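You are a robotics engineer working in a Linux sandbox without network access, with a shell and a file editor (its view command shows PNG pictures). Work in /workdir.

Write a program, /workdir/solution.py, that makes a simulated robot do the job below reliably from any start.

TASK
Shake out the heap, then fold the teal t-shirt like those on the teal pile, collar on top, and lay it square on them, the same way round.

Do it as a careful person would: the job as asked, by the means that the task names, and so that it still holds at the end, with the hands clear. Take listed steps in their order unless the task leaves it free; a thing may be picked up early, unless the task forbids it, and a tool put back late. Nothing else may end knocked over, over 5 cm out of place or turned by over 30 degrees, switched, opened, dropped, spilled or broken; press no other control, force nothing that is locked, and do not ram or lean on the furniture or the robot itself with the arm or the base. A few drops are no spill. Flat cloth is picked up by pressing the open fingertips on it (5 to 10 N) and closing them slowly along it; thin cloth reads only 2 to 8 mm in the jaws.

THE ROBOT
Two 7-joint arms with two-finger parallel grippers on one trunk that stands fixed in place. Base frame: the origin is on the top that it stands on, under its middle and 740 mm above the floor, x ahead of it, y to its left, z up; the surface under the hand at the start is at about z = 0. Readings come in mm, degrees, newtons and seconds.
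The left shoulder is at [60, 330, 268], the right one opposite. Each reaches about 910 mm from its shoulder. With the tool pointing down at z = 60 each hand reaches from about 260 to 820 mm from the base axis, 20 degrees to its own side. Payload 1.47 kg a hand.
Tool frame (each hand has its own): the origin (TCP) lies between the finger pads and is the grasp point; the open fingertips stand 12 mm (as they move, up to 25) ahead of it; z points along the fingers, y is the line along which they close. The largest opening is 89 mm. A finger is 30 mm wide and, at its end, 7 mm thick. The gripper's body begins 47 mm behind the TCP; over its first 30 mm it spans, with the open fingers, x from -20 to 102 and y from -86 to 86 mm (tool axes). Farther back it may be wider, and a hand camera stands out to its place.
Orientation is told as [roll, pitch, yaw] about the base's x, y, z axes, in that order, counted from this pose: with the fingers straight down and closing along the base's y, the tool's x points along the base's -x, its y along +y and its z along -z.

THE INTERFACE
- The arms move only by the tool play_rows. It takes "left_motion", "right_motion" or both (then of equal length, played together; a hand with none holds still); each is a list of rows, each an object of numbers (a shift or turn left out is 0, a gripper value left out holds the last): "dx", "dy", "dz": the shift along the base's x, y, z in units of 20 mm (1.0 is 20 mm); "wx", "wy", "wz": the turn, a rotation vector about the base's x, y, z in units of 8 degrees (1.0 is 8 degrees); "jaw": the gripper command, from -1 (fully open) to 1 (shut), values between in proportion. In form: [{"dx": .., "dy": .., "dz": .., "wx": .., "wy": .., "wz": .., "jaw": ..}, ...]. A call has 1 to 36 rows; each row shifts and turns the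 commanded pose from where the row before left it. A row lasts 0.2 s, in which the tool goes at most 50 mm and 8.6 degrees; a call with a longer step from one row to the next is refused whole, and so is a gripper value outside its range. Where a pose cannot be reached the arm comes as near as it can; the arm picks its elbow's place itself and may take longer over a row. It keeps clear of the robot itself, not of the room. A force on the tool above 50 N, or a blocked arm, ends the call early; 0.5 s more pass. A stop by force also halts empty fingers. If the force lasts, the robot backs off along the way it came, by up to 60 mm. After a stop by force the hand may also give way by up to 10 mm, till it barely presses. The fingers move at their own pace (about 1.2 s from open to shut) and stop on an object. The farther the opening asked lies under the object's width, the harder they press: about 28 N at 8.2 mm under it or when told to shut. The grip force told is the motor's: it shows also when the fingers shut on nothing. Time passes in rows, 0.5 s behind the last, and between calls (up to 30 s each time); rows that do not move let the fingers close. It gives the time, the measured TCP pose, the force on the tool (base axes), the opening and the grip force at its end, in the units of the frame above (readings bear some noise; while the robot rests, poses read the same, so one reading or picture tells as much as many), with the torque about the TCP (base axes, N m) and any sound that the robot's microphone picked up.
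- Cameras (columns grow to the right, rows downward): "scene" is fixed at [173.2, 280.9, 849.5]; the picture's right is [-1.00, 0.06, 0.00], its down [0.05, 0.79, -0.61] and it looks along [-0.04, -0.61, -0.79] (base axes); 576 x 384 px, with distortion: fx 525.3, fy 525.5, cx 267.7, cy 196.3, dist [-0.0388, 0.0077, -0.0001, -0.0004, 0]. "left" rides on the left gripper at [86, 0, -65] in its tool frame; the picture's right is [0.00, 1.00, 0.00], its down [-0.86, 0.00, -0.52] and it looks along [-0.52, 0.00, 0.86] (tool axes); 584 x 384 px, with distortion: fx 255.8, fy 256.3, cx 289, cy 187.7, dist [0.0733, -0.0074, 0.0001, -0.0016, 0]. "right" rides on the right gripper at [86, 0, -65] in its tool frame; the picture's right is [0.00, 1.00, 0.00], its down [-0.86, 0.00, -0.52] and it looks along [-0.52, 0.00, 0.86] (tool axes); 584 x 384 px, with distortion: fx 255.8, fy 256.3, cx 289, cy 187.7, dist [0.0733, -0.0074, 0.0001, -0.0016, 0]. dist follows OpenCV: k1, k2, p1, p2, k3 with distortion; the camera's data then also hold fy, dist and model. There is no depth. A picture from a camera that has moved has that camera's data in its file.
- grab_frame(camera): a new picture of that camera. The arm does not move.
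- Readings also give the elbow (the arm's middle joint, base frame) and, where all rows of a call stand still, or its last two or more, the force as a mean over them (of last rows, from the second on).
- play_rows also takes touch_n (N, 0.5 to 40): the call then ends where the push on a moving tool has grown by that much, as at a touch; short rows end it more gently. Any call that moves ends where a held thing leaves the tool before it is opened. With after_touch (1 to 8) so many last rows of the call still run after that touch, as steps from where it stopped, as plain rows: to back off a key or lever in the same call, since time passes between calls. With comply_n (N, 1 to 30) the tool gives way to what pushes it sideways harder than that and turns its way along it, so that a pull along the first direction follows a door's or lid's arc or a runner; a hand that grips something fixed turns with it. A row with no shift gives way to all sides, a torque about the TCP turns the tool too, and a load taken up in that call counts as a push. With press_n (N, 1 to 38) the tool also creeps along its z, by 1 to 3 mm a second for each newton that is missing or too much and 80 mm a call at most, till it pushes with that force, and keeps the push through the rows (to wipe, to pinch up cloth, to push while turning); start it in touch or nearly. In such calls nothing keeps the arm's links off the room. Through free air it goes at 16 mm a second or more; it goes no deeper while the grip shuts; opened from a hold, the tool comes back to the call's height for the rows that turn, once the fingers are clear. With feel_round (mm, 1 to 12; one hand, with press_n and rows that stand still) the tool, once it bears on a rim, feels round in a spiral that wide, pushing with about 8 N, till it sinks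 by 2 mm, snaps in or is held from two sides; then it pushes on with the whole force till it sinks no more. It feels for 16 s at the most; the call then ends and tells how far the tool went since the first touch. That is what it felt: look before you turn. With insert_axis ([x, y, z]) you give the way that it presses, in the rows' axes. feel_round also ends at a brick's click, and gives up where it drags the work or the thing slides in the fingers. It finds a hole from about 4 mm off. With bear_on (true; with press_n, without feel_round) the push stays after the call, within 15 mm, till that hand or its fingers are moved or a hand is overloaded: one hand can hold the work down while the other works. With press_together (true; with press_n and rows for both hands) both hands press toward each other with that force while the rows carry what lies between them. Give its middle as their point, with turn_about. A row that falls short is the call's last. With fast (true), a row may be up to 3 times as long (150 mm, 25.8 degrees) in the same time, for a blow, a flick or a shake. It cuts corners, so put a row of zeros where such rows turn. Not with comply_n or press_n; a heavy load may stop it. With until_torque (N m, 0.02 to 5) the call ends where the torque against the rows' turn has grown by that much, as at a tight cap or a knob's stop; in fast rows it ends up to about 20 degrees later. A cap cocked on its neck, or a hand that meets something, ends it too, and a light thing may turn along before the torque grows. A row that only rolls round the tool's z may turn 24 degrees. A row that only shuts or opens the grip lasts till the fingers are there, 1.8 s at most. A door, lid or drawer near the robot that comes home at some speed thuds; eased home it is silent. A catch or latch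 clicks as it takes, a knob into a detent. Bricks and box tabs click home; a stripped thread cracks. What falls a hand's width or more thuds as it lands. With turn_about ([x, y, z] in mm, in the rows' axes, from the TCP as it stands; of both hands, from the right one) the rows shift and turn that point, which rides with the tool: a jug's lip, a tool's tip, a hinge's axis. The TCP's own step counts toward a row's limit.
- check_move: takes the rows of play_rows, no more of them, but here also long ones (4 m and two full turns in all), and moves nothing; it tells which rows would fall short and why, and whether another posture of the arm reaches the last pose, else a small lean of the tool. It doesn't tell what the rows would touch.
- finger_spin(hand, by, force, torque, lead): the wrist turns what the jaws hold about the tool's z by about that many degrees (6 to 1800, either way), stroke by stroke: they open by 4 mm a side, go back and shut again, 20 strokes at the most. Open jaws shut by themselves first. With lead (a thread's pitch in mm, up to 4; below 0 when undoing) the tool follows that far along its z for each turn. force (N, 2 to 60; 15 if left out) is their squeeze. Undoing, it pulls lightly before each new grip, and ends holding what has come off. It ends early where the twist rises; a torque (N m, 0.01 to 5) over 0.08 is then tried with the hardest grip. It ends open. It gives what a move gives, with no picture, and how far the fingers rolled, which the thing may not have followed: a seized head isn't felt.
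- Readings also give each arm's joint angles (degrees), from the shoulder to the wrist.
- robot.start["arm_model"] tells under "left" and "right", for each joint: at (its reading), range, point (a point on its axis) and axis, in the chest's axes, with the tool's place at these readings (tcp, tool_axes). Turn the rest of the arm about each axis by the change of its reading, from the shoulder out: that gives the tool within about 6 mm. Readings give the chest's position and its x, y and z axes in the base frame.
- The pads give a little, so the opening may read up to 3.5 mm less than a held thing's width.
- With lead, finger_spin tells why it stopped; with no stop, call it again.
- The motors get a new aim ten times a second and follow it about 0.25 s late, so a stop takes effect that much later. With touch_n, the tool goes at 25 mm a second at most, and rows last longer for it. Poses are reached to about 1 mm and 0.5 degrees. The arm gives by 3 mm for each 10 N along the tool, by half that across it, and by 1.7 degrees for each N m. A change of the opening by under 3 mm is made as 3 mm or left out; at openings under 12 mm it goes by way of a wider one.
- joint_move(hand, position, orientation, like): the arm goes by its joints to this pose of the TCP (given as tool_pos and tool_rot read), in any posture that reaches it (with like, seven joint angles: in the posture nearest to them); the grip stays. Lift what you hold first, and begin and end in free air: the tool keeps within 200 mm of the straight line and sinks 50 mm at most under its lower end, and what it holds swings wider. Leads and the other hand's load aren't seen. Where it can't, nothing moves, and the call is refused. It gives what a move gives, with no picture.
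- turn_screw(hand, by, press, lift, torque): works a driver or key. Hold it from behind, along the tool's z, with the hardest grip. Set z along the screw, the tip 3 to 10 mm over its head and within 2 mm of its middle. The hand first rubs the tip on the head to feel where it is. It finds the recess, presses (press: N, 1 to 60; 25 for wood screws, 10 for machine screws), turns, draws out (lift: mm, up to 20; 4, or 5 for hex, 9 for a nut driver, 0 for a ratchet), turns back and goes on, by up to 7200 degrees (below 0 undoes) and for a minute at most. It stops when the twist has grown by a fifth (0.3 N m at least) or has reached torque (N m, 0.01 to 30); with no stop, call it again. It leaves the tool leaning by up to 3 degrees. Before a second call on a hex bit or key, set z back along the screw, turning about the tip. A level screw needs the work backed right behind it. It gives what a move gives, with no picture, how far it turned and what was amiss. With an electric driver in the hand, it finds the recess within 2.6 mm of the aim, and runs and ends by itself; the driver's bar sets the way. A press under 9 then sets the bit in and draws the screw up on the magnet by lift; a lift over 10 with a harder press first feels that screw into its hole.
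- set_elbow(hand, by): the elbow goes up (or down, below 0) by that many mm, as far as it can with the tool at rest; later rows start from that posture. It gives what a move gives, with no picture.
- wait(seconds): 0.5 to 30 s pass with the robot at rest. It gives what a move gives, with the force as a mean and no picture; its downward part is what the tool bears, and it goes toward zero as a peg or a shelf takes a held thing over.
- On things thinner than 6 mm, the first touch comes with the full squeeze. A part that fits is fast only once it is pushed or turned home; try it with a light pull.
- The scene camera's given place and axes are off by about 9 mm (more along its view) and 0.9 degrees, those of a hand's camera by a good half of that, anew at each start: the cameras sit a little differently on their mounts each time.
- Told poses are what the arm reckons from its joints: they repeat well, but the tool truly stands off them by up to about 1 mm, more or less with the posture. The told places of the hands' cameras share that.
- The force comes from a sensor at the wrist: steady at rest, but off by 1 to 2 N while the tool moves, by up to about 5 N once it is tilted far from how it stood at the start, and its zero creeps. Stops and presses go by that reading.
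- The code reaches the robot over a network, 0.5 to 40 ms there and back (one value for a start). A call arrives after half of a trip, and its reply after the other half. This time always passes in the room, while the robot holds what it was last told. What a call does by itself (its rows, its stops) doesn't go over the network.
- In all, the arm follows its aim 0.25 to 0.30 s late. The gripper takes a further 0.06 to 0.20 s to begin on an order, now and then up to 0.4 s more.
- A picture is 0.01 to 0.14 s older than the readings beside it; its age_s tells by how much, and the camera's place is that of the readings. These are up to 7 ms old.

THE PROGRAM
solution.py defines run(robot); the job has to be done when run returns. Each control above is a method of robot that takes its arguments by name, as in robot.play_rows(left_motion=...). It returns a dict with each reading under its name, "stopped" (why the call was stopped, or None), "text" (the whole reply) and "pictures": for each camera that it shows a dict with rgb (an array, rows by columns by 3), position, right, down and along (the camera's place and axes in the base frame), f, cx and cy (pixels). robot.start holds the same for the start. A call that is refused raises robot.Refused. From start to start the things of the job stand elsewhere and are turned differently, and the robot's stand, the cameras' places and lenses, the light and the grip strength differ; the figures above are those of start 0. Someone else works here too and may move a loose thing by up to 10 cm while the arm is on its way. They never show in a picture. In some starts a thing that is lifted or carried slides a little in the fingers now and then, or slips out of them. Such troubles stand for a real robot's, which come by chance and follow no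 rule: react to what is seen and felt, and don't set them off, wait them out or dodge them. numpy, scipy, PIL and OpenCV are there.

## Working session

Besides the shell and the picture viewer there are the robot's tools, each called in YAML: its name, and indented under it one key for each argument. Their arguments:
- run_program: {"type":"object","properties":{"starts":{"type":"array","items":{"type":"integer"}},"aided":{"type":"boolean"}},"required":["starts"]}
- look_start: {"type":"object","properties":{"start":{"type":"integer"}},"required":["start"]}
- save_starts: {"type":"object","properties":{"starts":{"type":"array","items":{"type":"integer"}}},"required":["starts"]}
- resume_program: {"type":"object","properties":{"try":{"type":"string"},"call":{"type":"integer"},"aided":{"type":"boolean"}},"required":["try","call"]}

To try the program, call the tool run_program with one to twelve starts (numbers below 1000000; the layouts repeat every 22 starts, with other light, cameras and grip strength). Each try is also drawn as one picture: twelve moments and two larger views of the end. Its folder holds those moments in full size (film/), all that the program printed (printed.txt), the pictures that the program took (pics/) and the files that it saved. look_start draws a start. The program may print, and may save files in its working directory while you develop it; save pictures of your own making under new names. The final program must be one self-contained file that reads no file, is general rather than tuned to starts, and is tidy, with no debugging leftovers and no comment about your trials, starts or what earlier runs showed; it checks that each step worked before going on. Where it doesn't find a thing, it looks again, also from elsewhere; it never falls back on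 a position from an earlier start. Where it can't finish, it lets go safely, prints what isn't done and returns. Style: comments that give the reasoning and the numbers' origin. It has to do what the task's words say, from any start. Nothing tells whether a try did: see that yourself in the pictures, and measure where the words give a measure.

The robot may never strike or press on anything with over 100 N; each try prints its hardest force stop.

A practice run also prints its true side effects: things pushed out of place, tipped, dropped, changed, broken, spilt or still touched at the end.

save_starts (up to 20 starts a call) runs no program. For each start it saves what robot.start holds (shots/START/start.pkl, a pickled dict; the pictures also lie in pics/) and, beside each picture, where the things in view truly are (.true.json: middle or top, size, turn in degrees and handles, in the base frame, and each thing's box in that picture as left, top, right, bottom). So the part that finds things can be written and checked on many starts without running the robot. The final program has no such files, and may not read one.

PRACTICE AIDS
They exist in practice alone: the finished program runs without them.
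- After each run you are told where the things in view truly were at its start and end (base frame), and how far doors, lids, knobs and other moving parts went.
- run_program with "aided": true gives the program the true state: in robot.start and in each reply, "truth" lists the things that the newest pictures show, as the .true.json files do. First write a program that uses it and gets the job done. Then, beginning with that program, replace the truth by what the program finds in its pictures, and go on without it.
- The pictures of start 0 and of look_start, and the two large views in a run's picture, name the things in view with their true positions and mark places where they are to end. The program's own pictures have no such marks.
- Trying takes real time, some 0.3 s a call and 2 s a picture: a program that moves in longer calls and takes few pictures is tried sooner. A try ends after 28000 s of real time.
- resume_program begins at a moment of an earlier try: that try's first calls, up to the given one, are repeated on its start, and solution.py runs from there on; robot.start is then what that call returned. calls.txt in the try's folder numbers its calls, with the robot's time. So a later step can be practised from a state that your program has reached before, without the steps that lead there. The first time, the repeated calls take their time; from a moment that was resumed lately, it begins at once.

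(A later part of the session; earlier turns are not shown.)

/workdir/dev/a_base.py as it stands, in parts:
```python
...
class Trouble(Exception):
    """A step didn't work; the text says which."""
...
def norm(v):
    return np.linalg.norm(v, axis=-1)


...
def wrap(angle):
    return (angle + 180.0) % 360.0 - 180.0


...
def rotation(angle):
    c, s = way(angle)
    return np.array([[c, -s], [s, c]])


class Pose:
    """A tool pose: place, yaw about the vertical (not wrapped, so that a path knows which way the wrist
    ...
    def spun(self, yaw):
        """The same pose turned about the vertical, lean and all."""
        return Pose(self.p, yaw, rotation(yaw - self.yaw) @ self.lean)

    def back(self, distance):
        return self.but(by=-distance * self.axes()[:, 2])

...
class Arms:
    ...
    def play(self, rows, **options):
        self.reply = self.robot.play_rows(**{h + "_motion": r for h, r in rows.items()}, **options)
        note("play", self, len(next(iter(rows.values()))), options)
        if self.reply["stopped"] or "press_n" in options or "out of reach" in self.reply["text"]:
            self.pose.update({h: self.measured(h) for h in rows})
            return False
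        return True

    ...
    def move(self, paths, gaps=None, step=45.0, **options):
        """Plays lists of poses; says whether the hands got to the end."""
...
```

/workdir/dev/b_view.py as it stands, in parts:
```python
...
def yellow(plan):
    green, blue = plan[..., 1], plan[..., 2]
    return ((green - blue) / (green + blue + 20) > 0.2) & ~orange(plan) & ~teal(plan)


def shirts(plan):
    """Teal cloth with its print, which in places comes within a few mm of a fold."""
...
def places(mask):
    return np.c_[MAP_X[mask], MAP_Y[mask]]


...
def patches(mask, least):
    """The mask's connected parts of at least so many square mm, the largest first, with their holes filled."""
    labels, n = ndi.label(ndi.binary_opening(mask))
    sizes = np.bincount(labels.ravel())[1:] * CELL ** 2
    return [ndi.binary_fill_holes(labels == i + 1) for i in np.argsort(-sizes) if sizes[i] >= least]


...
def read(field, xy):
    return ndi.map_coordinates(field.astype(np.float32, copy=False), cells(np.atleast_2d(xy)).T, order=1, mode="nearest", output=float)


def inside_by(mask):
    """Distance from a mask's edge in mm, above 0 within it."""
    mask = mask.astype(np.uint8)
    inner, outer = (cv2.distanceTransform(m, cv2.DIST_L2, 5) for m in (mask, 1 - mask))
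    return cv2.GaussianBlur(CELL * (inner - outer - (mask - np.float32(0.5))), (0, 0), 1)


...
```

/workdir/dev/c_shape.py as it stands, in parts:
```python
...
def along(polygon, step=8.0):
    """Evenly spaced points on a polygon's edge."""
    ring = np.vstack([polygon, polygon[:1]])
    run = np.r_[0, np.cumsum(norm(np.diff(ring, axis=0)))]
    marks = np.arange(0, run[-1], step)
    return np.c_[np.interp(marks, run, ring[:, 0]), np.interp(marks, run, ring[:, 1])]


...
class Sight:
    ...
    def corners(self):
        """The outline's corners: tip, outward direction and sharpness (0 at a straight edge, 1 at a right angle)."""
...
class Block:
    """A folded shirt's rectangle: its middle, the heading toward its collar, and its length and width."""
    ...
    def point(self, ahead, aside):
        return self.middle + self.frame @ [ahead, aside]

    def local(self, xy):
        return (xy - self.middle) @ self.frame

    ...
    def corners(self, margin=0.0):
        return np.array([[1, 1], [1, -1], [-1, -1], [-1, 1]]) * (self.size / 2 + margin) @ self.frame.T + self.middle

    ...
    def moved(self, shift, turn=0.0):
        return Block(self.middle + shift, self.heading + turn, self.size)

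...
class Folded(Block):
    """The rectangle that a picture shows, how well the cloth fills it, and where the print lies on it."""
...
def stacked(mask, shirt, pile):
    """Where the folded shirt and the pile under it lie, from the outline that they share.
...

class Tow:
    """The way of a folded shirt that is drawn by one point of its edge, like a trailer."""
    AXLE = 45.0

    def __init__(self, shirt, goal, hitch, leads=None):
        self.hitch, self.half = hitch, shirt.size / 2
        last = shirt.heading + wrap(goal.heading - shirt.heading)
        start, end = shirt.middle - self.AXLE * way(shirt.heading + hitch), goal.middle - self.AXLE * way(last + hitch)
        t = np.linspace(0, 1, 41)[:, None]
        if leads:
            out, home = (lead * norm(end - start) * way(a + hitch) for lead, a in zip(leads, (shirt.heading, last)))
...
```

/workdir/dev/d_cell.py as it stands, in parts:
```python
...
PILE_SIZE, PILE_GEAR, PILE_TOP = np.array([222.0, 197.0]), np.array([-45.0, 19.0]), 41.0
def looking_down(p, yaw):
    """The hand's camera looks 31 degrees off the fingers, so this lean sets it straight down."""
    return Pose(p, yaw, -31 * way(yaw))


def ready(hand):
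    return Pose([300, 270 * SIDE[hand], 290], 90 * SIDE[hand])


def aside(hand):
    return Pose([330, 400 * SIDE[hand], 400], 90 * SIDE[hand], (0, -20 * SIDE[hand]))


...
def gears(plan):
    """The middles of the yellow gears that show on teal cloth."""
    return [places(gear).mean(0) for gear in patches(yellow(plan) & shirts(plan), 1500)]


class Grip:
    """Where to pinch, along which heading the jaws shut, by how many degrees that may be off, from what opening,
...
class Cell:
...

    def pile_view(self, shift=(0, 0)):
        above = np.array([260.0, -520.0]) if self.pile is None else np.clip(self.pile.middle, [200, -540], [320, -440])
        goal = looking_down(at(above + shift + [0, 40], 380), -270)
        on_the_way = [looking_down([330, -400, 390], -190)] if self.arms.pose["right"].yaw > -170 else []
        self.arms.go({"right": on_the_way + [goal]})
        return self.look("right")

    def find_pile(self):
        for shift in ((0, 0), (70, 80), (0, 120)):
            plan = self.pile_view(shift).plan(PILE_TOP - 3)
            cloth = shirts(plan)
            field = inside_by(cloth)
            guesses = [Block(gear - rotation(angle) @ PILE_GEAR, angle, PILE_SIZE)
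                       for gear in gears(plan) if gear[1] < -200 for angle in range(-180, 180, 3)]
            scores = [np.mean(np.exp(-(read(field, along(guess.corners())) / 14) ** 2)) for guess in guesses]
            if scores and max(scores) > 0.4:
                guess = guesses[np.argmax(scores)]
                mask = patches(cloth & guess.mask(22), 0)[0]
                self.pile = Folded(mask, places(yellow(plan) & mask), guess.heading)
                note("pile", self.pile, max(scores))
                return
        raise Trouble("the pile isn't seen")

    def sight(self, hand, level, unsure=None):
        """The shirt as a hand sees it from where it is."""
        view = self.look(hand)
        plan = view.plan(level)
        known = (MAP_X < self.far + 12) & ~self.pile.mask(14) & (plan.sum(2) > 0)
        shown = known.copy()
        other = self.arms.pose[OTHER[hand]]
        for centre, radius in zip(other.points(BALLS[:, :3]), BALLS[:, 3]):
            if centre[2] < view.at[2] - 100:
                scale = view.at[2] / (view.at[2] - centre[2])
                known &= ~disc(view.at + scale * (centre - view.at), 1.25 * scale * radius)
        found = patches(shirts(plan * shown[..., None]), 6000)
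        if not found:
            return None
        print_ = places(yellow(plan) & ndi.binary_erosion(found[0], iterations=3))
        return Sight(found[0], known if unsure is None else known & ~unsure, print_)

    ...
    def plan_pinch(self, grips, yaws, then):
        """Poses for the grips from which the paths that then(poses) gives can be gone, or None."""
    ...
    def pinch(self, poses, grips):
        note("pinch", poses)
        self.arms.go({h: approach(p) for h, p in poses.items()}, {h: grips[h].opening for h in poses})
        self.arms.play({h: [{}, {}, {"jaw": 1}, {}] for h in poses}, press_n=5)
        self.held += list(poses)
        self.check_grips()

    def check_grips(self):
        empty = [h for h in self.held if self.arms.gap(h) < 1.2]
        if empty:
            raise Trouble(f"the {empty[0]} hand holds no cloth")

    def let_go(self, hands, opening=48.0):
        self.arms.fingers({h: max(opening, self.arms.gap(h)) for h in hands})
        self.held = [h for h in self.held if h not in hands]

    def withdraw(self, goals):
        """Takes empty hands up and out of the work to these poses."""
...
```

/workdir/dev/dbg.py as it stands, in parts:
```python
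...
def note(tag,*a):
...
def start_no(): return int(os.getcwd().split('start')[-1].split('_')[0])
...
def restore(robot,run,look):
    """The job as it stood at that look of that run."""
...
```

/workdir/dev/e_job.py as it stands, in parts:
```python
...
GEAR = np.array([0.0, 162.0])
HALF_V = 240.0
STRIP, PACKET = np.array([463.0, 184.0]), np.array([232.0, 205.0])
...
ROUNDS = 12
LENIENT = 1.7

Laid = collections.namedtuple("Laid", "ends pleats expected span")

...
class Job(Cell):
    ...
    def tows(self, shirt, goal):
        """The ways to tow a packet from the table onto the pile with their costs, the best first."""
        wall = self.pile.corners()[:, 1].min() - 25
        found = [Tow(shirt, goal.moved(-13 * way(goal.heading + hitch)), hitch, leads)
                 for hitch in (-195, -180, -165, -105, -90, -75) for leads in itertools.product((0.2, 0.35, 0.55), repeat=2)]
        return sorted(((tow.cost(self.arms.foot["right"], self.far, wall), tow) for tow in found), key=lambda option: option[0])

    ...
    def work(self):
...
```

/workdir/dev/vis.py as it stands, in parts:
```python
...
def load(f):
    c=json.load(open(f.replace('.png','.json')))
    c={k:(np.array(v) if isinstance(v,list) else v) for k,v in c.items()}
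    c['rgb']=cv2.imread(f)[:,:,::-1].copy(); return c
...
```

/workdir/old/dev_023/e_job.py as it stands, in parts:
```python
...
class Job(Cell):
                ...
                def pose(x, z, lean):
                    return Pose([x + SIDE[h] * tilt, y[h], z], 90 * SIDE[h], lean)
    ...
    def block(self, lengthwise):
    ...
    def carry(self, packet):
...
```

```bash
cd /workdir; sed -n 300,510p dev/e_job.py; cat dev/story.py dev/orth.py dev/show.py
```

```text
        def ranked(reach):
            return sorted(corners, key=lambda c: -reach(c[0]) - 70 * min(c[2], 1.2))

        self.guesses += 1
        tangled = was_laid and sight.area < 66000
        if self.held and self.guesses <= 4 and not tangled:
            keeper = self.held[0]
            best = ranked(lambda xy: xy[0] if was_laid else norm(xy - arms.pose[keeper].p[:2]))
            note("corners", [(np.round(c[0]).tolist(), round(c[2], 2)) for c in best])
            for corner in best[:2]:
                if self.take_pair([corner_grip(corner)]):
                    self.hang()
                    self.lay()
                    fresh = OTHER[keeper]
                    self.let_go([keeper if was_laid or arms.gap(fresh) < max(5.2, arms.gap(keeper) - 1) else fresh])
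                    return
        if self.held:
            self.put_down()
        best = ranked(lambda xy: xy[0])
        if self.guesses <= 4 and not tangled:
            partners = [c for c in best[1:] if c[2] > 0.55 and norm(c[0] - best[0][0]) > (260 if was_laid else 380)]
            for partner in partners[:2]:
                hands = self.take_pair([corner_grip(best[0]), corner_grip(partner)])
                if hands:
                    self.hang()
                    self.lay()
                    self.let_go(hands[1:])
                    return
        for corner in (best if was_laid else ranked(lambda xy: norm(xy - middle)))[:6]:
            for hand in HANDS if corner[0][1] > -220 else HANDS[::-1]:
                grips = {hand: corner_grip(corner)}
                self.withdraw({OTHER[hand]: aside(OTHER[hand])})
                poses = self.plan_pinch(grips, {hand: 90 * SIDE[hand]}, lambda p: {hand: self.trail_path(hand, p[hand])[:2]})
                if poses:
                    self.pinch(poses, grips)
                    return self.trail()
        raise Trouble("no corner of the shirt is in reach")

    def open_out(self, sight):
        laid, points, self.sides_folded = self.laid, self.sides_folded, None
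        lie = self.matcher.fit(sight, *laid.ends, laid.expected) if laid else None
        note("lie", sight, lie)
        if points and self.take_strip(sight, points):
            return
        if laid and self.held and laid.span < 330 and sight.area > 85000 and self.take_shoulder(sight):
            return
        if lie and lie.match > 0.78:
            self.judge_face(sight, lie)
            if self.take_side(sight, lie) or (laid.span > 385 and self.take_hem(sight, lie)):
                return
        self.take_corners(sight)

    # ---- folding
    def fold_sides(self, points):
        end, paths = min(393.0, self.far - 62), {}
        for hand in HANDS:
            wide = STRIP[1] - (11 if points[hand][1] < MIDDLE[1] else 2)
            marks = ((end - 18, 385), (end - wide, wide + 31), (end - wide + 50, wide - 24), (end - 23, 62, -20), (end, 38, -25))
            paths[hand] = [self.abreast(*mark)[hand] for mark in marks]
        self.arms.go(paths, step=26)
        self.check_grips()
        self.let_go(HANDS, 30)
        self.laid, self.sides_folded, self.guesses = None, points, 0

    def neat(self, sight, size, leeway):
        """The sight as a strip or packet of this size with the print in its place, or None."""
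        if self.held or sight.printed < 1600:
            return None
        gear = np.array([size[0] / 2 - 148, 9])
        block = Folded(sight.mask, sight.print_, heading(gear[0] * (sight.print_.mean(0) - places(sight.mask).mean(0))))
        faults = np.abs(np.r_[(block.size - size) / leeway, block.sticks_out / 14, (1 - block.filled) / 0.1, (block.gear - gear) / 22])
        if faults[0] < 4:
            note("block", block, np.round(faults * 100).astype(int))
        return block if faults.max() < LENIENT + max(0, self.rounds - 20) / 40 else None

    def tows(self, shirt, goal):
        """The ways to tow a packet from the table onto the pile with their costs, the best first."""
        wall = self.pile.corners()[:, 1].min() - 25
        found = [Tow(shirt, goal.moved(-13 * way(goal.heading + hitch)), hitch, leads)
                 for hitch in (-195, -180, -165, -105, -90, -75) for leads in itertools.product((0.2, 0.35, 0.55), repeat=2)]
        return sorted(((tow.cost(self.arms.foot["right"], self.far, wall), tow) for tow in found), key=lambda option: option[0])

    def fold_in_half(self, strip):
        self.sides_folded = None
        ahead, half = strip.gear[0] - (HALF_V - GEAR[1]), strip.size[1] / 2 - 20
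        grips = {h: Grip(strip.point(ahead, SIDE[h] * half), strip.heading, 0, 50) for h in HANDS}
        y = max(-50, self.pile.corners()[:, 1].max() + 230)
        packets = [Block([min(330, self.far - 15 - np.abs(way(a)) @ [164, 102]), y], a, PACKET) for a in range(-15, 91, 15)
                   if abs(a - strip.heading) < 150]
        packets.sort(key=lambda p: self.tows(p, self.pile)[0][0] + 0.1 * abs(p.heading - strip.heading))

        def paths(poses):
            turn = packet.heading - strip.heading
            marks = [(strip.point(ahead + a, 0), 0, z) for a, z in ((0, 45), (50, 140), (150, 250), (200, 295))]
            lay = [(packet.point(a - 106, 0), turn, z) for a, z in ((315, 295), (315, 255), (285, 225), (190, 212), (20, 62), (0, 40))]
            marks += [((1 - s) * marks[-1][0] + s * lay[0][0], s * turn, 295) for s in (0.2, 0.4, 0.6, 0.8)] + lay
            return {h: [poses[h].spun(poses[h].yaw + a).but(p=at(xy + SIDE[h] * half * way(strip.heading + a + 90), z))
                        for xy, a, z in marks] for h in HANDS}

        for packet in packets:
            poses = self.plan_pinch(grips, {h: 90 * SIDE[h] for h in HANDS}, paths)
            if poses:
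                break
        else:
            raise Trouble("the arms can't make the half fold")
        note("hold", "half", packet)
        self.pinch(poses, grips)
        self.arms.go(paths(poses), step=26)
        self.check_grips()
        self.let_go(HANDS, 30)

    # ---- laying it on the pile
    def tow_path(self, tow, pose, on_pile):
        end, foot, wall = tow.run[-1], self.arms.foot["right"], self.pile.corners()[:, 1].min() - 25
        heights = ([0, end], [88, 84]) if on_pile else ([0, 15, 130, end - 90, end], [45, 55, 128, 128, 76])
        path = []
        for run in np.linspace(0, end, 2 + int(end / 30)):
            x, y, now = (np.interp(run, tow.run, values) for values in (*tow.grips.T, tow.headings))
            lean = -(0 if on_pile else min(20, run / 4)) * way(now + tow.hitch)
            lean[1] = min(lean[1], np.degrees((y - wall - 110) / 269))
            inward, reach = unit(foot - [x, y]), norm(foot - [x, y])
            lean += max(0, min(30, np.degrees((235 - reach) / 269)) - lean @ inward) * inward
            path.append(Pose([x, y, np.interp(run, *heights)], pose.yaw + now - tow.headings[0], lean))
        return path + [path[-1].back(70)]

    def draw(self, tows, on_pile):
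        """Draws the packet along the first of these ways that the arm can go; gives that way."""
        for tow in tows:
            grips = {"right": Grip(tow.grips[0], tow.headings[0] + 90 * round(tow.hitch / 90), 0, 60, on_pile * PILE_TOP)}
            poses = self.plan_pinch(grips, {"right": -150}, lambda p: {"right": self.tow_path(tow, p["right"], on_pile)})
            if poses:
                note("hold", "tow", tow.hitch, tow.grips[::10].round().tolist(), tow.headings[::10].round())
                self.pinch(poses, grips)
                path = self.tow_path(tow, poses["right"], on_pile)
                self.arms.go({"right": path[:-1]}, step=20)
                self.check_grips()
                self.let_go(["right"], 40)
                self.arms.go({"right": [path[-1], path[-1].but(z=280)]})
                return tow
        raise Trouble("the arm can't draw the shirt onto the pile")

    def on_pile(self, guess, gear):
        """Where the packet and the pile's top shirt lie now."""
        plan = self.pile_view().plan(PILE_TOP + 12)
        note("scene", self.robot)
        seen = min(gears(plan), key=lambda xy: norm(xy - guess.point(*gear)), default=None)
        if seen is None:
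            raise Trouble("the shirt's print doesn't show on the pile")
        mask = max(patches(shirts(plan), 20000), key=lambda m: read(m, seen)[0])
        return stacked(mask, guess.moved(seen - guess.point(*gear)), self.pile)

    def deliver(self, packet):
        self.withdraw({"left": aside("left")})
        self.find_pile()
        self.withdraw({"right": ready("right")})
        options = self.tows(packet, self.pile)
        note("tows", [(round(c), t.hitch) for c, t in options[:5]])
        tow = self.draw([tow for _, tow in options[:24:3]], False)
        shirt = Block(self.pile.middle, self.pile.heading, packet.size)
        for _ in range(3):
            shirt, pile = self.on_pile(shirt, packet.gear)
            shift, turn = pile.local(shirt.middle), wrap(shirt.heading - pile.heading)
            error = (np.abs(shift) + shirt.size[::-1] / 2 * abs(way(turn)[1])).max()
            note("on pile", shirt, pile, shift, turn, error)
            if error < 16 or norm(shift) < 14:
                return
            hitch = wrap(heading(pile.middle - shirt.middle) - shirt.heading)
            goal = shirt.moved((pile.middle - shirt.middle) * max(0.1, 1 - 14 / norm(shift)))
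            self.draw([Tow(shirt, goal, hitch)], True)

    def work(self):
        for self.rounds in range(ROUNDS):
            try:
                sight = self.look_down()
                if sight is None:
                    raise Trouble("the shirt isn't seen")
                packet, strip = self.neat(sight, PACKET, (12, 15)), self.neat(sight, STRIP, (20, 16))
                if packet or strip:
                    note("lie", sight, None)
                if packet:
                    return self.deliver(packet)
                if strip:
                    self.fold_in_half(strip)
                else:
                    self.open_out(sight)
            except Trouble as why:
                note("trouble", why)
                self.put_down()
        raise Trouble("the shirt didn't come to lie folded on the pile")


def run(robot):
    job = Job(robot)
    note("job", job)
    try:
        job.survey()
        job.find_pile()
        job.clear_towel()
        job.work()
    except Trouble as why:
        print("Not done:", why)
        job.put_down()
        note("lie", job.look_down(), None)
    try:
        job.return_towel()
    except Trouble as why:
        print("Not done:", why)
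"""story.py run starts  -> one row of overhead views per start, with the fitted lie drawn"""
import sys,glob,pickle,cv2,numpy as np,re,os
sys.path.insert(0,'/workdir/dev')
import vis
from c_shape import *
args=sys.argv[1:]
def opt(k,d):
    if k in args:
        i=args.index(k); v=args[i+1]; del args[i:i+2]; return v
    return d
s=float(opt('-s',2)); cols=int(opt('-c',5)); first=int(opt('-f',11)); last=int(opt('-l',999)); X=(-20,560); Y=(-350,370)
ims=[];lab=[]
for st in args[1].split(','):
    d=f'/workdir/runs/{args[0]}_start{st}'
    log=open(d+'/log.txt').read()
    for f in sorted(glob.glob(d+'/l0*.pkl')):
        n=int(f[-7:-4])
        if not first<=n<=last: continue
        c,t,m=pickle.load(open(f'{d}/v{n:03d}.pkl','rb')); V=View(c,m); c=dict(c,position=V.at,right=V.axes[0],down=V.axes[1],along=V.axes[2])
        im=vis.ortho(c,5,X,Y,s,False); im=np.clip(255*(im/max(60,np.percentile(im,85)*1.1))**.7,0,255).astype(np.uint8)
        P=lambda p:(int((Y[1]-p[1])/s),int((X[1]-p[0])/s))
        _,_,pr,l=pickle.load(open(f,'rb'))
        if l:
            lie=Lie(*l[0])
            for p in lie.place(EDGE)[::2]: cv2.circle(im,P(p),0,(255,255,255) if l[1]>.8 else (0,0,0),-1)
        for q in t or []:
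            if q['name']=='teal t-shirt':
                for k,p in enumerate(q['own_corners']+[q['neck']]): cv2.circle(im,P(p),4,[(0,0,255),(0,0,255),(255,0,255),(255,0,255),(0,255,255)][k],1)
        seg=re.split(r'\nlook %d '%n,log)[1].split('\nlook ')[0]
        for mm in re.finditer(r'# pinch (.*)',seg):
            for h,v in re.findall(r"'(left|right)': <\[([^\]]*)\]",mm.group(1)):
                cv2.drawMarker(im,P([float(x) for x in v.split()]),(0,255,0) if h=='left' else (255,128,0),cv2.MARKER_TILTED_CROSS,10,2)
        act=' '.join(re.findall(r'# hold (\w+)',seg)+['T']*seg.count('# trouble'))
        ims.append(im); lab.append(f'{st}:{n} '+(f'{l[1]:.2f} ' if l else '')+act)
    while len(ims)%cols: ims.append(np.zeros_like(ims[0])); lab.append('')
vis.sheet(ims,cols,'/workdir/pics/a.png',labels=lab)
import sys,glob,pickle,cv2,numpy as np
sys.path.insert(0,'/workdir/dev')
import vis
# usage: orth.py run:start:v ... [-s scale] 
args=sys.argv[1:]; s=1.0; cols=3; X=(0,620); Y=(-330,330); z=3
def opt(k):
    if k in args:
        i=args.index(k); v=args[i+1]; del args[i:i+2]; return v
s=float(opt('-s') or 1); cols=int(opt('-c') or 3); z=float(opt('-z') or 3); grid=not opt('-n')
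x=opt('-x'); X=tuple(map(float,x.split(','))) if x else X
y=opt('-y'); Y=tuple(map(float,y.split(','))) if y else Y
ims=[];lab=[]
for a in args:
    r,sts,vs=a.split(':')
    for st in (sts.split(',') if sts!='*' else sorted([d.split('start')[-1] for d in glob.glob(f'/workdir/runs/{r}_start*')],key=lambda t:int(t.split('_')[0]))):
      for v in vs.split(','):
        fs=sorted(glob.glob(f'/workdir/runs/{r}_start{st}/v*.pkl')); v=int(v)
        try: f=fs[v-1 if v>0 else v]
        except IndexError: continue
        c,t,*m=pickle.load(open(f,'rb'))
        if m:
            from b_view import View
            V=View(c,m[0]); c=dict(c,position=V.at,right=V.axes[0],down=V.axes[1],along=V.axes[2])
        im=vis.ortho(c,z,X,Y,s,grid)
        im=np.clip(255*(im/max(60,np.percentile(im,85)*1.1))**.8,0,255).astype(np.uint8)
        for q in t or []:
            if q['name']=='teal t-shirt':
                for k,p in enumerate(q['own_corners']+[q['neck']]):
                    cv2.circle(im,(int((Y[1]-p[1])/s),int((X[1]-p[0])/s)),4,[(0,0,255),(0,0,255),(255,0,255),(255,0,255),(0,255,255)][k],1)
        ims.append(im); lab.append(f'{r}:{st}:{f[-7:-4]}')
vis.sheet(ims,cols,'/workdir/pics/a.png',labels=lab)
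import sys,glob,pickle,cv2,numpy as np
sys.path.insert(0,'/workdir/dev'); import vis
# show.py run [first] [cols]: raw pictures, brightened
d=glob.glob(f'/workdir/runs/{sys.argv[1]}*')[0]; first=int(sys.argv[2]) if len(sys.argv)>2 else 0
ims=[];lab=[]
for f in sorted(glob.glob(d+'/v*.pkl')):
    if int(f[-7:-4])<first: continue
    p=pickle.load(open(f,'rb')); im=p[0]['rgb'][:,:,::-1].astype(float)
    ims.append(np.clip(255*(im/np.percentile(im,92))**.7,0,255).astype(np.uint8)); lab.append(f[-7:-4])
    print(f[-7:-4],[(t['centre'],t['top_z'],t['corners']) for t in p[1] or [] if t['name']=='teal t-shirt'])
vis.sheet(ims,int(sys.argv[3]) if len(sys.argv)>3 else 3,'/workdir/pics/a.png',labels=lab)
```

```bash
cd /workdir; ls runs | tail -40 | tr '\n' ' '; python dev/orth.py 025:21:10,16,17 025:5:18,19 025:12:21,22 025:20:21 -c 4 -s 1.5 -x 20,580 -y -300,300 -n 1; cat runs/025_start21/printed.txt | tail -30
```

```text
024_start5 024_start6 024_start7 024_start9 025_start0 025_start12 025_start13 025_start15 025_start16 025_start17 025_start18 025_start19 025_start20 025_start21 025_start5 025_start8 026_start0 026_start1 026_start10 026_start13 026_start17 026_start18 026_start19 026_start2 026_start21 026_start3 026_start4 026_start6 027_start0 027_start1 027_start10 027_start13 027_start18 027_start21 027_start22 027_start23 027_start32 027_start40 027_start43 027_start5 
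```

View /workdir/pics/a.png

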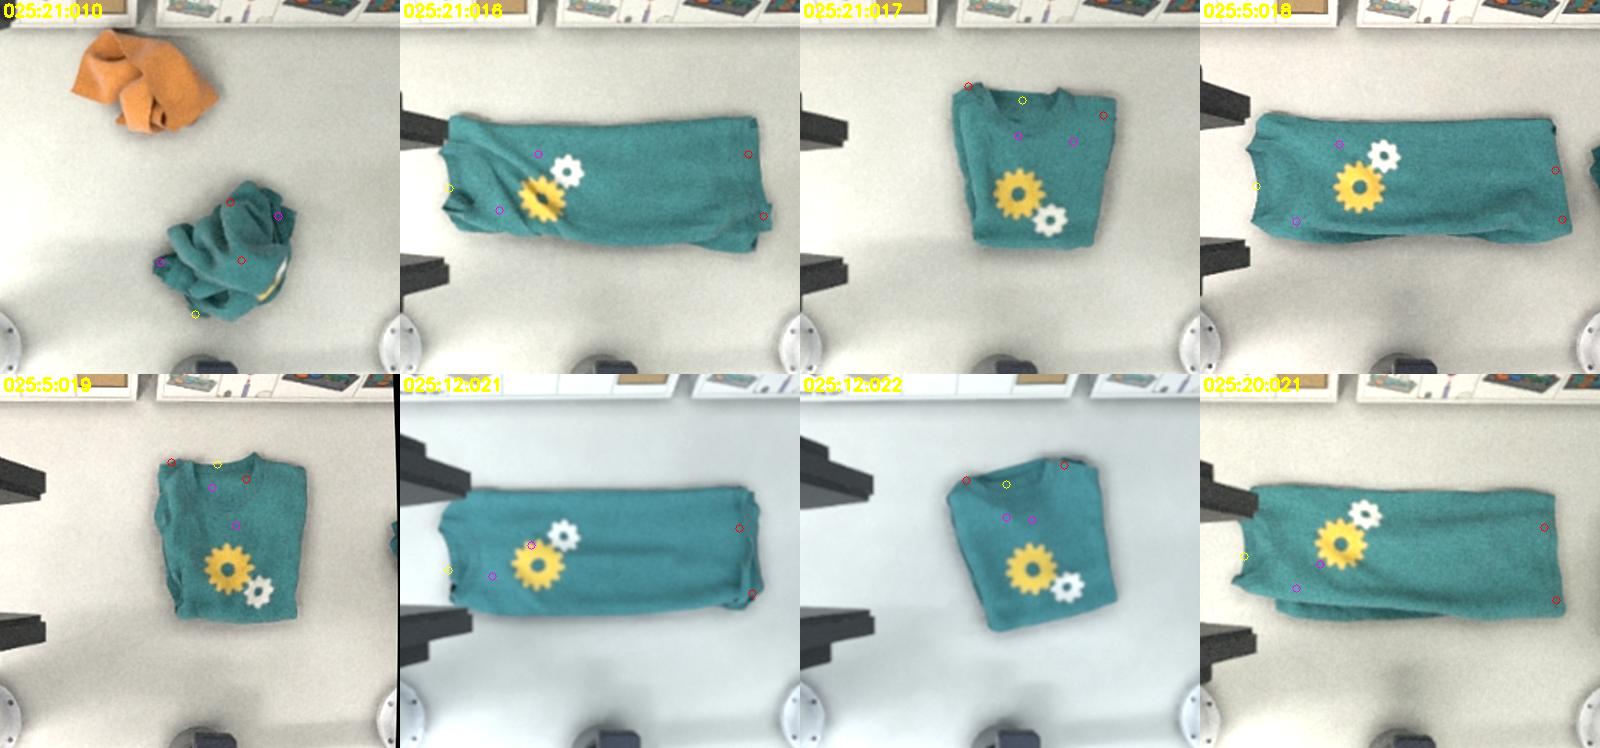

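```bash
cd /workdir; python - <<'E'
import pickle,glob
for f in ['runs/025_start21/v017.pkl','runs/025_start5/v019.pkl','runs/025_start12/v022.pkl','runs/025_start12/v021.pkl','runs/025_start12/v023.pkl']:
    p=pickle.load(open(f,'rb'))
    print(f)
    for t in p[1]:
        if 'shirt' in t['name'] or 'pile' in t['name'] or 'folded' in t['name']: print('  ',t)
E
ls runs/025_start21; grep -n "hold half" -A40 runs/025_start12/log.txt | head -70
```

```text
runs/025_start21/v017.pkl
   {'name': 'teal t-shirt', 'centre': [322.0, -51.0, 13.0], 'corners': [[211.0, -127.0, 16.0], [425.0, -161.0, 28.0], [436.0, 73.0, 6.0], [223.0, 43.0, 23.0]], 'top_z': 37.0, 'own_corners': [[451.0, 47.0, 9.0], [407.0, -155.0, 16.0], [376.0, -27.0, 15.0], [368.0, -110.0, 12.0]], 'lies_open': 0.28, 'neck': [430.0, -33.0, 6.0]}
   {'name': 'folded teal t-shirt', 'centre': [287.0, -464.0, 31.0], 'size': [215.0, 244.0, 21.0], 'yaw': -69.0, 'tilt': 0, 'foot_top_z': [21.0, 41.0]}
   {'name': 'folded teal t-shirt', 'centre': [295.0, -453.0, 10.0], 'size': [215.0, 244.0, 21.0], 'yaw': -72.0, 'tilt': 0, 'foot_top_z': [-2.0, 22.0]}
runs/025_start5/v019.pkl
   {'name': 'teal t-shirt', 'centre': [322.0, -44.0, 13.0], 'corners': [[215.0, -140.0, 16.0], [437.0, -155.0, 9.0], [442.0, 62.0, 14.0], [213.0, 32.0, 21.0]], 'top_z': 47.0, 'own_corners': [[447.0, 43.0, 10.0], [422.0, -69.0, 10.0], [410.0, -18.0, 7.0], [353.0, -55.0, 8.0]], 'lies_open': 0.27, 'neck': [445.0, -26.0, 2.0]}
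   {'name': 'folded teal t-shirt', 'centre': [280.0, -420.0, 31.0], 'size': [215.0, 244.0, 21.0], 'yaw': -66.0, 'tilt': 0, 'foot_top_z': [21.0, 41.0]}
   {'name': 'folded teal t-shirt', 'centre': [288.0, -411.0, 10.0], 'size': [215.0, 244.0, 21.0], 'yaw': -68.0, 'tilt': 0, 'foot_top_z': [-2.0, 22.0]}
runs/025_start12/v022.pkl
   {'name': 'teal t-shirt', 'centre': [318.0, -47.0, 13.0], 'corners': [[196.0, 20.0, 22.0], [234.0, -167.0, 19.0], [442.0, -122.0, 10.0], [389.0, 84.0, 14.0]], 'top_z': 40.0, 'own_corners': [[420.0, 51.0, 12.0], [443.0, -96.0, 25.0], [365.0, -10.0, 23.0], [361.0, -49.0, 11.0]], 'lies_open': 0.27, 'neck': [414.0, -9.0, 11.0]}
   {'name': 'folded teal t-shirt', 'centre': [214.0, -569.0, 31.0], 'size': [215.0, 244.0, 21.0], 'yaw': -81.0, 'tilt': 0, 'foot_top_z': [21.0, 41.0]}
   {'name': 'folded teal t-shirt', 'centre': [225.0, -558.0, 10.0], 'size': [215.0, 244.0, 21.0], 'yaw': -84.0, 'tilt': 0, 'foot_top_z': [-2.0, 22.0]}
runs/025_start12/v021.pkl
   {'name': 'teal t-shirt', 'centre': [309.0, 21.0, 9.0], 'corners': [[238.0, 229.0, 4.0], [240.0, -230.0, 2.0], [399.0, -228.0, 3.0], [405.0, 217.0, 11.0]], 'top_z': 41.0, 'own_corners': [[251.0, -229.0, 2.0], [348.0, -209.0, 2.0], [276.0, 161.0, 20.0], [323.0, 103.0, 1.0]], 'lies_open': 0.48, 'neck': [286.0, 228.0, 7.0]}
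   {'name': 'folded teal t-shirt', 'centre': [214.0, -569.0, 31.0], 'size': [215.0, 244.0, 21.0], 'yaw': -81.0, 'tilt': 0, 'foot_top_z': [21.0, 41.0]}
   {'name': 'folded teal t-shirt', 'centre': [225.0, -558.0, 10.0], 'size': [215.0, 244.0, 21.0], 'yaw': -84.0, 'tilt': 0, 'foot_top_z': [-2.0, 22.0]}
runs/025_start12/v023.pkl
   {'name': 'teal t-shirt', 'centre': [318.0, -47.0, 13.0], 'corners': [[196.0, 20.0, 22.0], [234.0, -167.0, 19.0], [442.0, -122.0, 10.0], [389.0, 84.0, 14.0]], 'top_z': 40.0, 'own_corners': [[420.0, 51.0, 12.0], [443.0, -96.0, 25.0], [365.0, -10.0, 23.0], [361.0, -49.0, 11.0]], 'lies_open': 0.27, 'neck': [414.0, -9.0, 11.0]}
   {'name': 'folded teal t-shirt', 'centre': [214.0, -569.0, 31.0], 'size': [215.0, 244.0, 21.0], 'yaw': -81.0, 'tilt': 0, 'foot_top_z': [21.0, 41.0]}
   {'name': 'folded teal t-shirt', 'centre': [225.0, -558.0, 10.0], 'size': [215.0, 244.0, 21.0], 'yaw': -84.0, 'tilt': 0, 'foot_top_z': [-2.0, 22.0]}
calls.txt
film
film.png
l012.pkl
l013.pkl
l014.pkl
l015.pkl
l016.pkl
l017.pkl
log.txt
pics
printed.txt
s001.pkl
s002.pkl
s003.pkl
s004.pkl
s005.pkl
s006.pkl
s007.pkl
s008.pkl
s009.pkl
s010.pkl
s011.pkl
s012.pkl
s013.pkl
s014.pkl
s015.pkl
s016.pkl
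s017.pkl
s018.pkl
s019.pkl
s020.pkl
s021.pkl
s022.pkl
solution.py
v001.pkl
v002.pkl
v003.pkl
v004.pkl
v005.pkl
v006.pkl
v007.pkl
v008.pkl
v009.pkl
v010.pkl
v011.pkl
v012.pkl
v013.pkl
v014.pkl
v015.pkl
v016.pkl
v017.pkl
v018.pkl
v019.pkl
v020.pkl
v021.pkl
v022.pkl
416:# hold half <[330. -50.] 15.0 [232. 205.]>
417-# pinch {'left': <[242.  14.  31.] 182 [-0. -0.]>, 'right': <[384.  18.  34.] -178 [-12.  -0.]>}
418-[1997|334.4|c166] play 16 {}
419-     l <[242.  15.  32.] 182 [-0.  0.]> F [0.9, -0.5, 1.3] gap 50.5 0.1 [-32, -53, 96, 144, 70, 58, 13]
420-     r <[384.  18.  34.] -178 [-12.  -0.]> F [0.3, -0.3, 0.0] gap 49.7 0.1 [22, 26, 23, 119, -3, 46, 44]
421-[2023|337.4|c167] play 4 {'press_n': 5}
422-     l <[244.  14.  30.] 182 [-0. -0.]> F [1.8, -0.9, 5.1] gap 6.5 22.7 [-32, -53, 96, 144, 71, 58, 13]
423-     r <[384.  20.  31.] -178 [-11.  -0.]> F [0.2, 0.1, 5.4] gap 6.8 15.6 [22, 26, 23, 119, -3, 45, 44]
424-[2104|345.4|c168] play 36 {}
425-     l <[438.  54. 216.] 105 [ 0. -0.]> F [0.9, -0.7, 0.4] gap 5.9 22.7 [-9, 0, 45, 119, 0, 61, -39]
426-     r <[474. -85. 216.] -255 [-3. 12.]> F [-0.2, -0.3, -0.3] gap 5.9 14.2 [16, 1, 10, 119, 14, 58, 94]
427-[2136|348.5|c169] play 13 {}
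428-     l <[209.  -8.  39.] 105 [ 0. -0.]> F [2.0, 0.2, 4.1] gap 6.5 22.5 [2, 8, 62, 150, -16, 27, 3]
429-     r <[ 247. -146.   38.] -255 [-3. 12.]> F [1.0, -0.3, 3.7] gap 6.5 14.8 [31, -17, 14, 173, 42, 22, 82]
430-[2160|350.7|c170] play 1 {}
431-     l <[208.  -8.  38.] 105 [0. 0.]> F [1.0, -0.3, 0.9] gap 30.0 0.1 [2, 8, 62, 150, -16, 27, 3]
432-     r <[ 247. -146.   40.] -255 [-2. 12.]> F [-0.1, -0.7, 0.0] gap 30.5 0.1 [31, -18, 14, 173, 41, 22, 82]
433-[2171|356.2|c172] play 24 {}
434-     l <[279. 171. 528.] 90 [ -0. -31.]> F [0.1, -0.4, 0.0] gap 30.5 0.0 [20, -39, -6, 108, 26, 102, -67]
435-     r <[ 300. -270.  288.] -90 [-0. -0.]> F [0.2, -0.2, 0.1] gap 30.5 0.0 [52, -53, -25, 144, -20, 87, -52]
436-[2172|357.8|c173] swing [ 14. -47.   0. 145.   0.  82. -76.]
437-     l <[279. 170. 528.] 90 [ -0. -31.]> F [0.1, -0.4, 0.0] gap 30.5 0.1 [20, -39, -6, 108, 26, 102, -67]
438-     r <[ 300. -270.  290.] -90 [-0. -0.]> F [0.1, -0.2, -0.1] gap 30.5 0.0 [15, -47, 0, 145, -1, 82, -75]
439-look 22 c174 [[420, 51, 12], [443, -96, 25], [365, -10, 23], [361, -49, 11]] neck [414.0, -9.0, 11.0] 0.27
440-# block <[327. -51.] 13.3 [231. 212.]> fill 0.98 out 7 gear [-37.   13.5] [11 47 52 20 23 21]
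441-# lie area 47 print 3184.0
442-[2175|360.3|c176] play 8 {}
443-     l <[328. 401. 398.] 90 [  0. -20.]> F [0.7, -0.7, 0.4] gap 30.5 0.1 [17, -39, -30, 118, 2, 98, -97]
444-     r <[ 300. -271.  290.] -90 [ 0. -0.]> F [0.1, -0.3, -0.1] gap 30.5 0.1 [15, -47, -1, 145, -1, 82, -75]
445-[2177|362.0|c177] swing [ -31.  -30.    0.  117.   18.  103. -118.]
446-     l <[330. 400. 400.] 90 [  0. -20.]> F [0.5, -0.7, 0.5] gap 30.5 0.0 [-30, -30, 0, 117, 17, 103, -118]
447-     r <[ 300. -271.  290.] -90 [ 0. -0.]> F [0.1, -0.3, 0.1] gap 30.5 0.1 [15, -47, -1, 145, -1, 82, -75]
448-[2183|367.8|c178] play 26 {}
449-     l <[330. 400. 400.] 90 [  0. -20.]> F [0.5, -0.6, 0.5] gap 30.5 0.0 [-30, -30, 0, 117, 17, 103, -118]
450-     r <[ 216. -498.  382.] -270 [  0. -31.]> F [0.2, -0.2, -0.4] gap 30.5 0.1 [-59, -71, 18, 146, -3, 79, 41]
451-look 23 c179 [[420, 51, 12], [443, -96, 25], [365, -10, 23], [361, -49, 11]] neck [414.0, -9.0, 11.0] 0.27
452-# pile <[ 214. -572.] 8.5 [222. 200.]> fill 0.97 out 5 gear [-43.3  19.4] 0.89
453-[2188|373.6|c181] play 25 {}
454-     l <[330. 400. 400.] 90 [  0. -20.]> F [0.6, -0.6, 0.8] gap 30.5 0.1 [-30, -30, 0, 117, 17, 103, -118]
455-     r <[ 301. -268.  291.] -90 [-0.  0.]> F [0.2, -0.7, 0.0] gap 30.5 0.0 [10, -47, 3, 144, 2, 82, -78]
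456-# tows [(20, -105), (20, -105), (25, -105), (27, -105), (30, -105)]
```

```bash
cd /workdir/dev; python - <<'E'
import re
s=open('e_job.py').read()
a=s.index('    def tows(self'); b=s.index('    def work(self)')
new='''    def carry(self, block, ahead, aside, opening, level, marks):
        """Pinches through all layers on both sides of a block and takes them along one of the ways in marks.

        A way lists the places of the point between the hands: (block, mm ahead of its middle, height).
        """
        grips = {h: Grip(block.point(ahead, SIDE[h] * aside), block.heading, 0, opening, level) for h in HANDS}

        def paths(poses):
            found = {h: [] for h in HANDS}
            for (one, a, low), (other, b, high) in zip(marks[:1] + marks, marks):
                for s in np.linspace(0, 1, 2 if one is other else 6)[1:]:
                    xy, now = (1 - s) * one.point(a, 0) + s * other.point(b, 0), (1 - s) * one.heading + s * other.heading
                    for h in HANDS:
                        place = at(xy + SIDE[h] * aside * way(now + 90), (1 - s) * low + s * high)
                        found[h].append(poses[h].spun(poses[h].yaw + now - block.heading).but(p=place))
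            return found

        poses = self.plan_pinch(grips, {h: 90 * SIDE[h] + block.heading for h in HANDS}, paths)
        if poses:
            self.pinch(poses, grips)
            self.arms.go(paths(poses), step=26)
            self.check_grips()
        return bool(poses)

    def fold_in_half(self, strip):
        self.sides_folded = None
        ahead = strip.gear[0] - (HALF_V - GEAR[1])
        for x, turn in ((305, 1), (325, 1), (320, 0.7), (310, 0.4)):
            packet = Block([min(x, self.far - 125), 110], turn * strip.heading, PACKET)
            marks = [(strip, ahead + a, z) for a, z in ((0, 45), (50, 140), (150, 250), (200, 295))]
            marks += [(packet, a - 106, z) for a, z in ((315, 295), (315, 255), (285, 225), (190, 212), (20, 62), (0, 40))]
            note("hold", "half", packet)
            if self.carry(strip, ahead, strip.size[1] / 2 - 20, 50, 0, marks):
                return self.let_go(HANDS, 30)
        raise Trouble("the arms can't make the half fold")

    # ---- laying it on the pile
    def slide_pile(self, stops, top):
        """Drags the pile through these places with the open fingertips pressed on it."""
        arms = self.arms
        path = [Pose(at(block.point(35, -35), top + 14), block.heading - 180) for block in [self.pile] + stops]
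        arms.go({"right": [path[0].back(200), path[0]]}, {"right": OPEN})
        arms.play({"right": [{}] * 8}, press_n=11)
        arms.go({"right": [pose.but(z=arms.pose["right"].p[2]) for pose in path[1:]]}, step=10)
        self.pile = stops[-1]
        if not any(arms.move({"right": arms.pose["right"].but(z=220)}) for _ in range(3)):
            raise Trouble("the right hand can't leave the pile")

    def bend(self):
        """Where the pile's way turns, between the column and the leaflets."""
        x, (home_x, home_y) = min(300, (123 + self.far) / 2), self.pile_home.middle
        return Block([x, home_y + 10], self.pile_home.heading * np.clip(1 - (x - home_x) / 150, 0, 1), PILE_SIZE)

    def fetch_pile(self, packet):
        self.withdraw({"left": aside("left")})
        self.find_pile()
        self.pile_home = self.pile
        stage = Block([self.bend().middle[0], min(-140, packet.corners()[:, 1].min() - 135)], 0, PILE_SIZE)
        self.slide_pile([self.bend(), stage], PILE_TOP)
        self.find_pile()

    def lay_on_pile(self, packet, level, goal):
        ahead = packet.size[0] / 2 - 45
        marks = [(packet, ahead - a, level + z) for a, z in ((0, 45), (20, 110), (90, 200))] + [(packet, -101, 290)]
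        marks += [(goal, a, z) for a, z in ((-101, 290), (-101, 250), (-95, 228), (-60, 212), (20, 150), (ahead - 15, 95), (ahead, 81))]
        self.withdraw({h: ready(h) for h in HANDS})
        note("hold", "carry", packet, goal)
        if not self.carry(packet, ahead, 70, TEST["opening"], level, marks):
            raise Trouble("the arms can't carry the folded shirt to the pile")
        if TEST["spread"]:
            self.arms.play({h: [{}] * 3 for h in HANDS}, press_n=2)
        self.let_go(HANDS, TEST["opening"])
        self.withdraw({"left": aside("left"), "right": ready("right")})

    def on_pile(self, guess, gear):
        """Where the packet and the pile's top shirt lie now."""
        plan = self.pile_view().plan(PILE_TOP + 12)
        note("scene", self.robot)
        seen = min(gears(plan), key=lambda xy: norm(xy - guess.point(*gear)), default=None)
        if seen is None:
            raise Trouble("the shirt's print doesn't show on the pile")
        mask = max(patches(shirts(plan), 20000), key=lambda m: read(m, seen)[0])
        note("union", Folded(mask, places(yellow(plan) & mask), self.pile.heading))
        return stacked(mask, guess.moved(seen - guess.point(*gear)), self.pile)

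    def deliver(self, packet):
        self.fetch_pile(packet)
        self.lay_on_pile(packet, 0, self.pile)
        shirt, pile = self.on_pile(Block(self.pile.middle, self.pile.heading, packet.size), packet.gear)
        note("on pile", shirt, pile, pile.local(shirt.middle), wrap(shirt.heading - pile.heading))
        self.slide_pile([self.bend(), self.pile_home], PILE_TOP + 14)
        shirt, pile = self.on_pile(Block(self.pile.middle, self.pile.heading, packet.size), packet.gear)
        note("on pile", shirt, pile, pile.local(shirt.middle), wrap(shirt.heading - pile.heading), self.pile_home)

'''
s=s[:a]+new+s[b:]
s=s.replace("LENIENT = 1.7\n","LENIENT = 1.7\nTEST = dict(opening=44, spread=0)\n")
open('e_job.py','w').write(s)
s=open('c_shape.py').read()
s=s[:s.index('\n\nclass Tow')]
open('c_shape.py','w').write(s)
s=open('d_cell.py').read()
a=s.index('    def pile_view'); b=s.index('    def sight(')
s=s[:a]+'''    def pile_view(self, shift=(0, 0)):
        above = np.array([260.0, -520.0]) if self.pile is None else np.maximum(self.pile.middle, [200, -540])
        yaw = -270 if above[1] < -300 else -90
        above[1] = min(above[1], -440) if yaw == -270 else above[1]
        goal = looking_down(at(above + shift + 40 * way(yaw), 380), yaw)
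        on_the_way = [looking_down([330, -400, 390], -190)] if abs(self.arms.pose["right"].yaw - yaw) > 130 else []
        self.arms.go({"right": on_the_way + [goal]}, {"right": OPEN})
        return self.look("right")

    def find_pile(self):
        for shift in ((0, 0), (70, 80), (0, 120)):
            plan = self.pile_view(shift).plan(PILE_TOP - 3)
            cloth = shirts(plan)
            field = inside_by(cloth)
            guesses = [Block(gear - rotation(angle) @ PILE_GEAR, angle, PILE_SIZE) for gear in gears(plan)
                       if gear[1] < -200 or self.pile and norm(gear - self.pile.middle) < 120 for angle in range(-180, 180, 3)]
            scores = [np.mean(np.exp(-(read(field, along(guess.corners())) / 14) ** 2)) for guess in guesses]
            if scores and max(scores) > 0.4:
                guess = guesses[np.argmax(scores)]
                mask = patches(cloth & guess.mask(22), 0)[0]
                self.pile = Folded(mask, places(yellow(plan) & mask), guess.heading)
                note("pile", self.pile, max(scores))
                return
        raise Trouble("the pile isn't seen")

'''+s[b:]
open('d_cell.py','w').write(s)
E
cat > /workdir/solution.py <<'E'
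import sys; sys.path.insert(0,'/workdir/dev'); import dbg
from e_job import *
import e_job
def run(robot):
    k=dbg.start_no()
    look,opening,spread={21:(16,44,0),12:(21,44,1),20:(21,34,0),5:(18,34,1)}[k]
    TEST.update(opening=opening,spread=spread)
    job=dbg.restore(robot,f'025_start{k}',look)
    e_job.ROUNDS=2; e_job.LENIENT=3
    try: job.work()
    except Trouble as why: print(why)
E
cd /workdir; for s in 21 12 20 5; do grep "^look" runs/025_start$s/log.txt | cut -c1-20 | tr '\n' ' '; echo; done; grep -n "^look 18\|^look 19" -A3 runs/025_start5/log.txt | cut -c1-150
```

```text
look 1 c3 [[277, -45 look 2 c5 [[277, -45 look 3 c7 [[277, -45 look 4 c9 [[277, -45 look 5 c12 [[277, -4 look 6 c14 [[277, -4 look 7 c16 [[277, -4 look 8 c18 [[277, -4 look 9 c21 [[277, -4 look 10 c24 [[277, - look 11 c32 [[277, - look 12 c36 [[277, - look 13 c49 [[265, - look 14 c63 [[177, - look 15 c77 [[124, - look 16 c89 [[256, - look 17 c100 [[451,  look 18 c105 [[451,  look 19 c115 [[343,  look 20 c116 [[343,  look 21 c121 [[343,  look 22 c128 [[343,  
look 1 c3 [[137, -22 look 2 c5 [[137, -22 look 3 c7 [[137, -22 look 4 c9 [[137, -22 look 5 c12 [[137, -2 look 6 c14 [[137, -2 look 7 c16 [[137, -2 look 8 c18 [[137, -2 look 9 c21 [[137, -2 look 10 c24 [[137, - look 11 c32 [[137, - look 12 c36 [[137, - look 13 c49 [[305, 1 look 14 c63 [[377, 0 look 15 c77 [[450, 2 look 16 c94 [[101, 1 look 17 c109 [[312,  look 18 c123 [[242,  look 19 c138 [[346,  look 20 c152 [[214,  look 21 c164 [[251,  look 22 c174 [[420,  look 23 c179 [[420,  look 24 c190 [[321,  look 25 c191 [[321,  look 26 c196 [[321,  look 27 c204 [[321,  look 28 c211 [[321,  
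look 1 c3 [[244, -11 look 2 c5 [[244, -11 look 3 c7 [[244, -11 look 4 c9 [[244, -11 look 5 c12 [[244, -1 look 6 c14 [[244, -1 look 7 c16 [[244, -1 look 8 c18 [[244, -1 look 9 c21 [[244, -1 look 10 c24 [[244, - look 11 c32 [[244, - look 12 c36 [[244, - look 13 c49 [[312, 8 look 14 c63 [[474, - look 15 c80 [[91, -1 look 16 c95 [[141, - look 17 c109 [[383,  look 18 c126 [[233,  look 19 c141 [[384,  look 20 c155 [[195,  look 21 c167 [[241,  look 22 c178 [[432,  look 23 c183 [[432,  look 24 c193 [[406,  look 25 c194 [[406,  look 26 c199 [[406,  look 27 c207 [[406,  
look 1 c3 [[167, 45, look 2 c5 [[167, 45, look 3 c7 [[167, 45, look 4 c9 [[167, 45, look 5 c12 [[167, 45 look 6 c14 [[167, 45 look 7 c16 [[167, 45 look 8 c18 [[167, 45 look 9 c21 [[167, 45 look 10 c24 [[167, 4 look 11 c32 [[167, 4 look 12 c36 [[167, 4 look 13 c49 [[265, 9 look 14 c63 [[184, - look 15 c77 [[513, - look 16 c94 [[91, -1 look 17 c109 [[140,  look 18 c121 [[251,  look 19 c136 [[447,  look 20 c141 [[447,  look 21 c151 [[310,  look 22 c152 [[310,  look 23 c160 [[310,  look 24 c161 [[310,  look 25 c170 [[307,  look 26 c171 [[307,  look 27 c182 [[305,  look 28 c189 [[305,  
294:look 18 c121 [[251, -243, 2], [325, -233, 2], [248, 156, 16], [364, 91, 1]] neck [301.0, 215.0, 2.0] 0.46
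295-# block <[311. -13.] 90.2 [456. 176.]> fill 0.99 out 13 gear [75.  10.9] [37 53 92 14 38  9]
296-# lie area 78 print 3480.0
297-# can: wrist
--
337:look 19 c136 [[447, 43, 10], [422, -69, 10], [410, -18, 7], [353, -55, 8]] neck [445.0, -26.0, 2.0] 0.27
338-# block <[330. -46.] 0.2 [231. 207.]> fill 0.97 out 12 gear [-41.3   4.1] [ 7 10 88 26 42 22]
339-# lie area 46 print 3264.0
340-[1711|265.2|c138] play 8 {}
```

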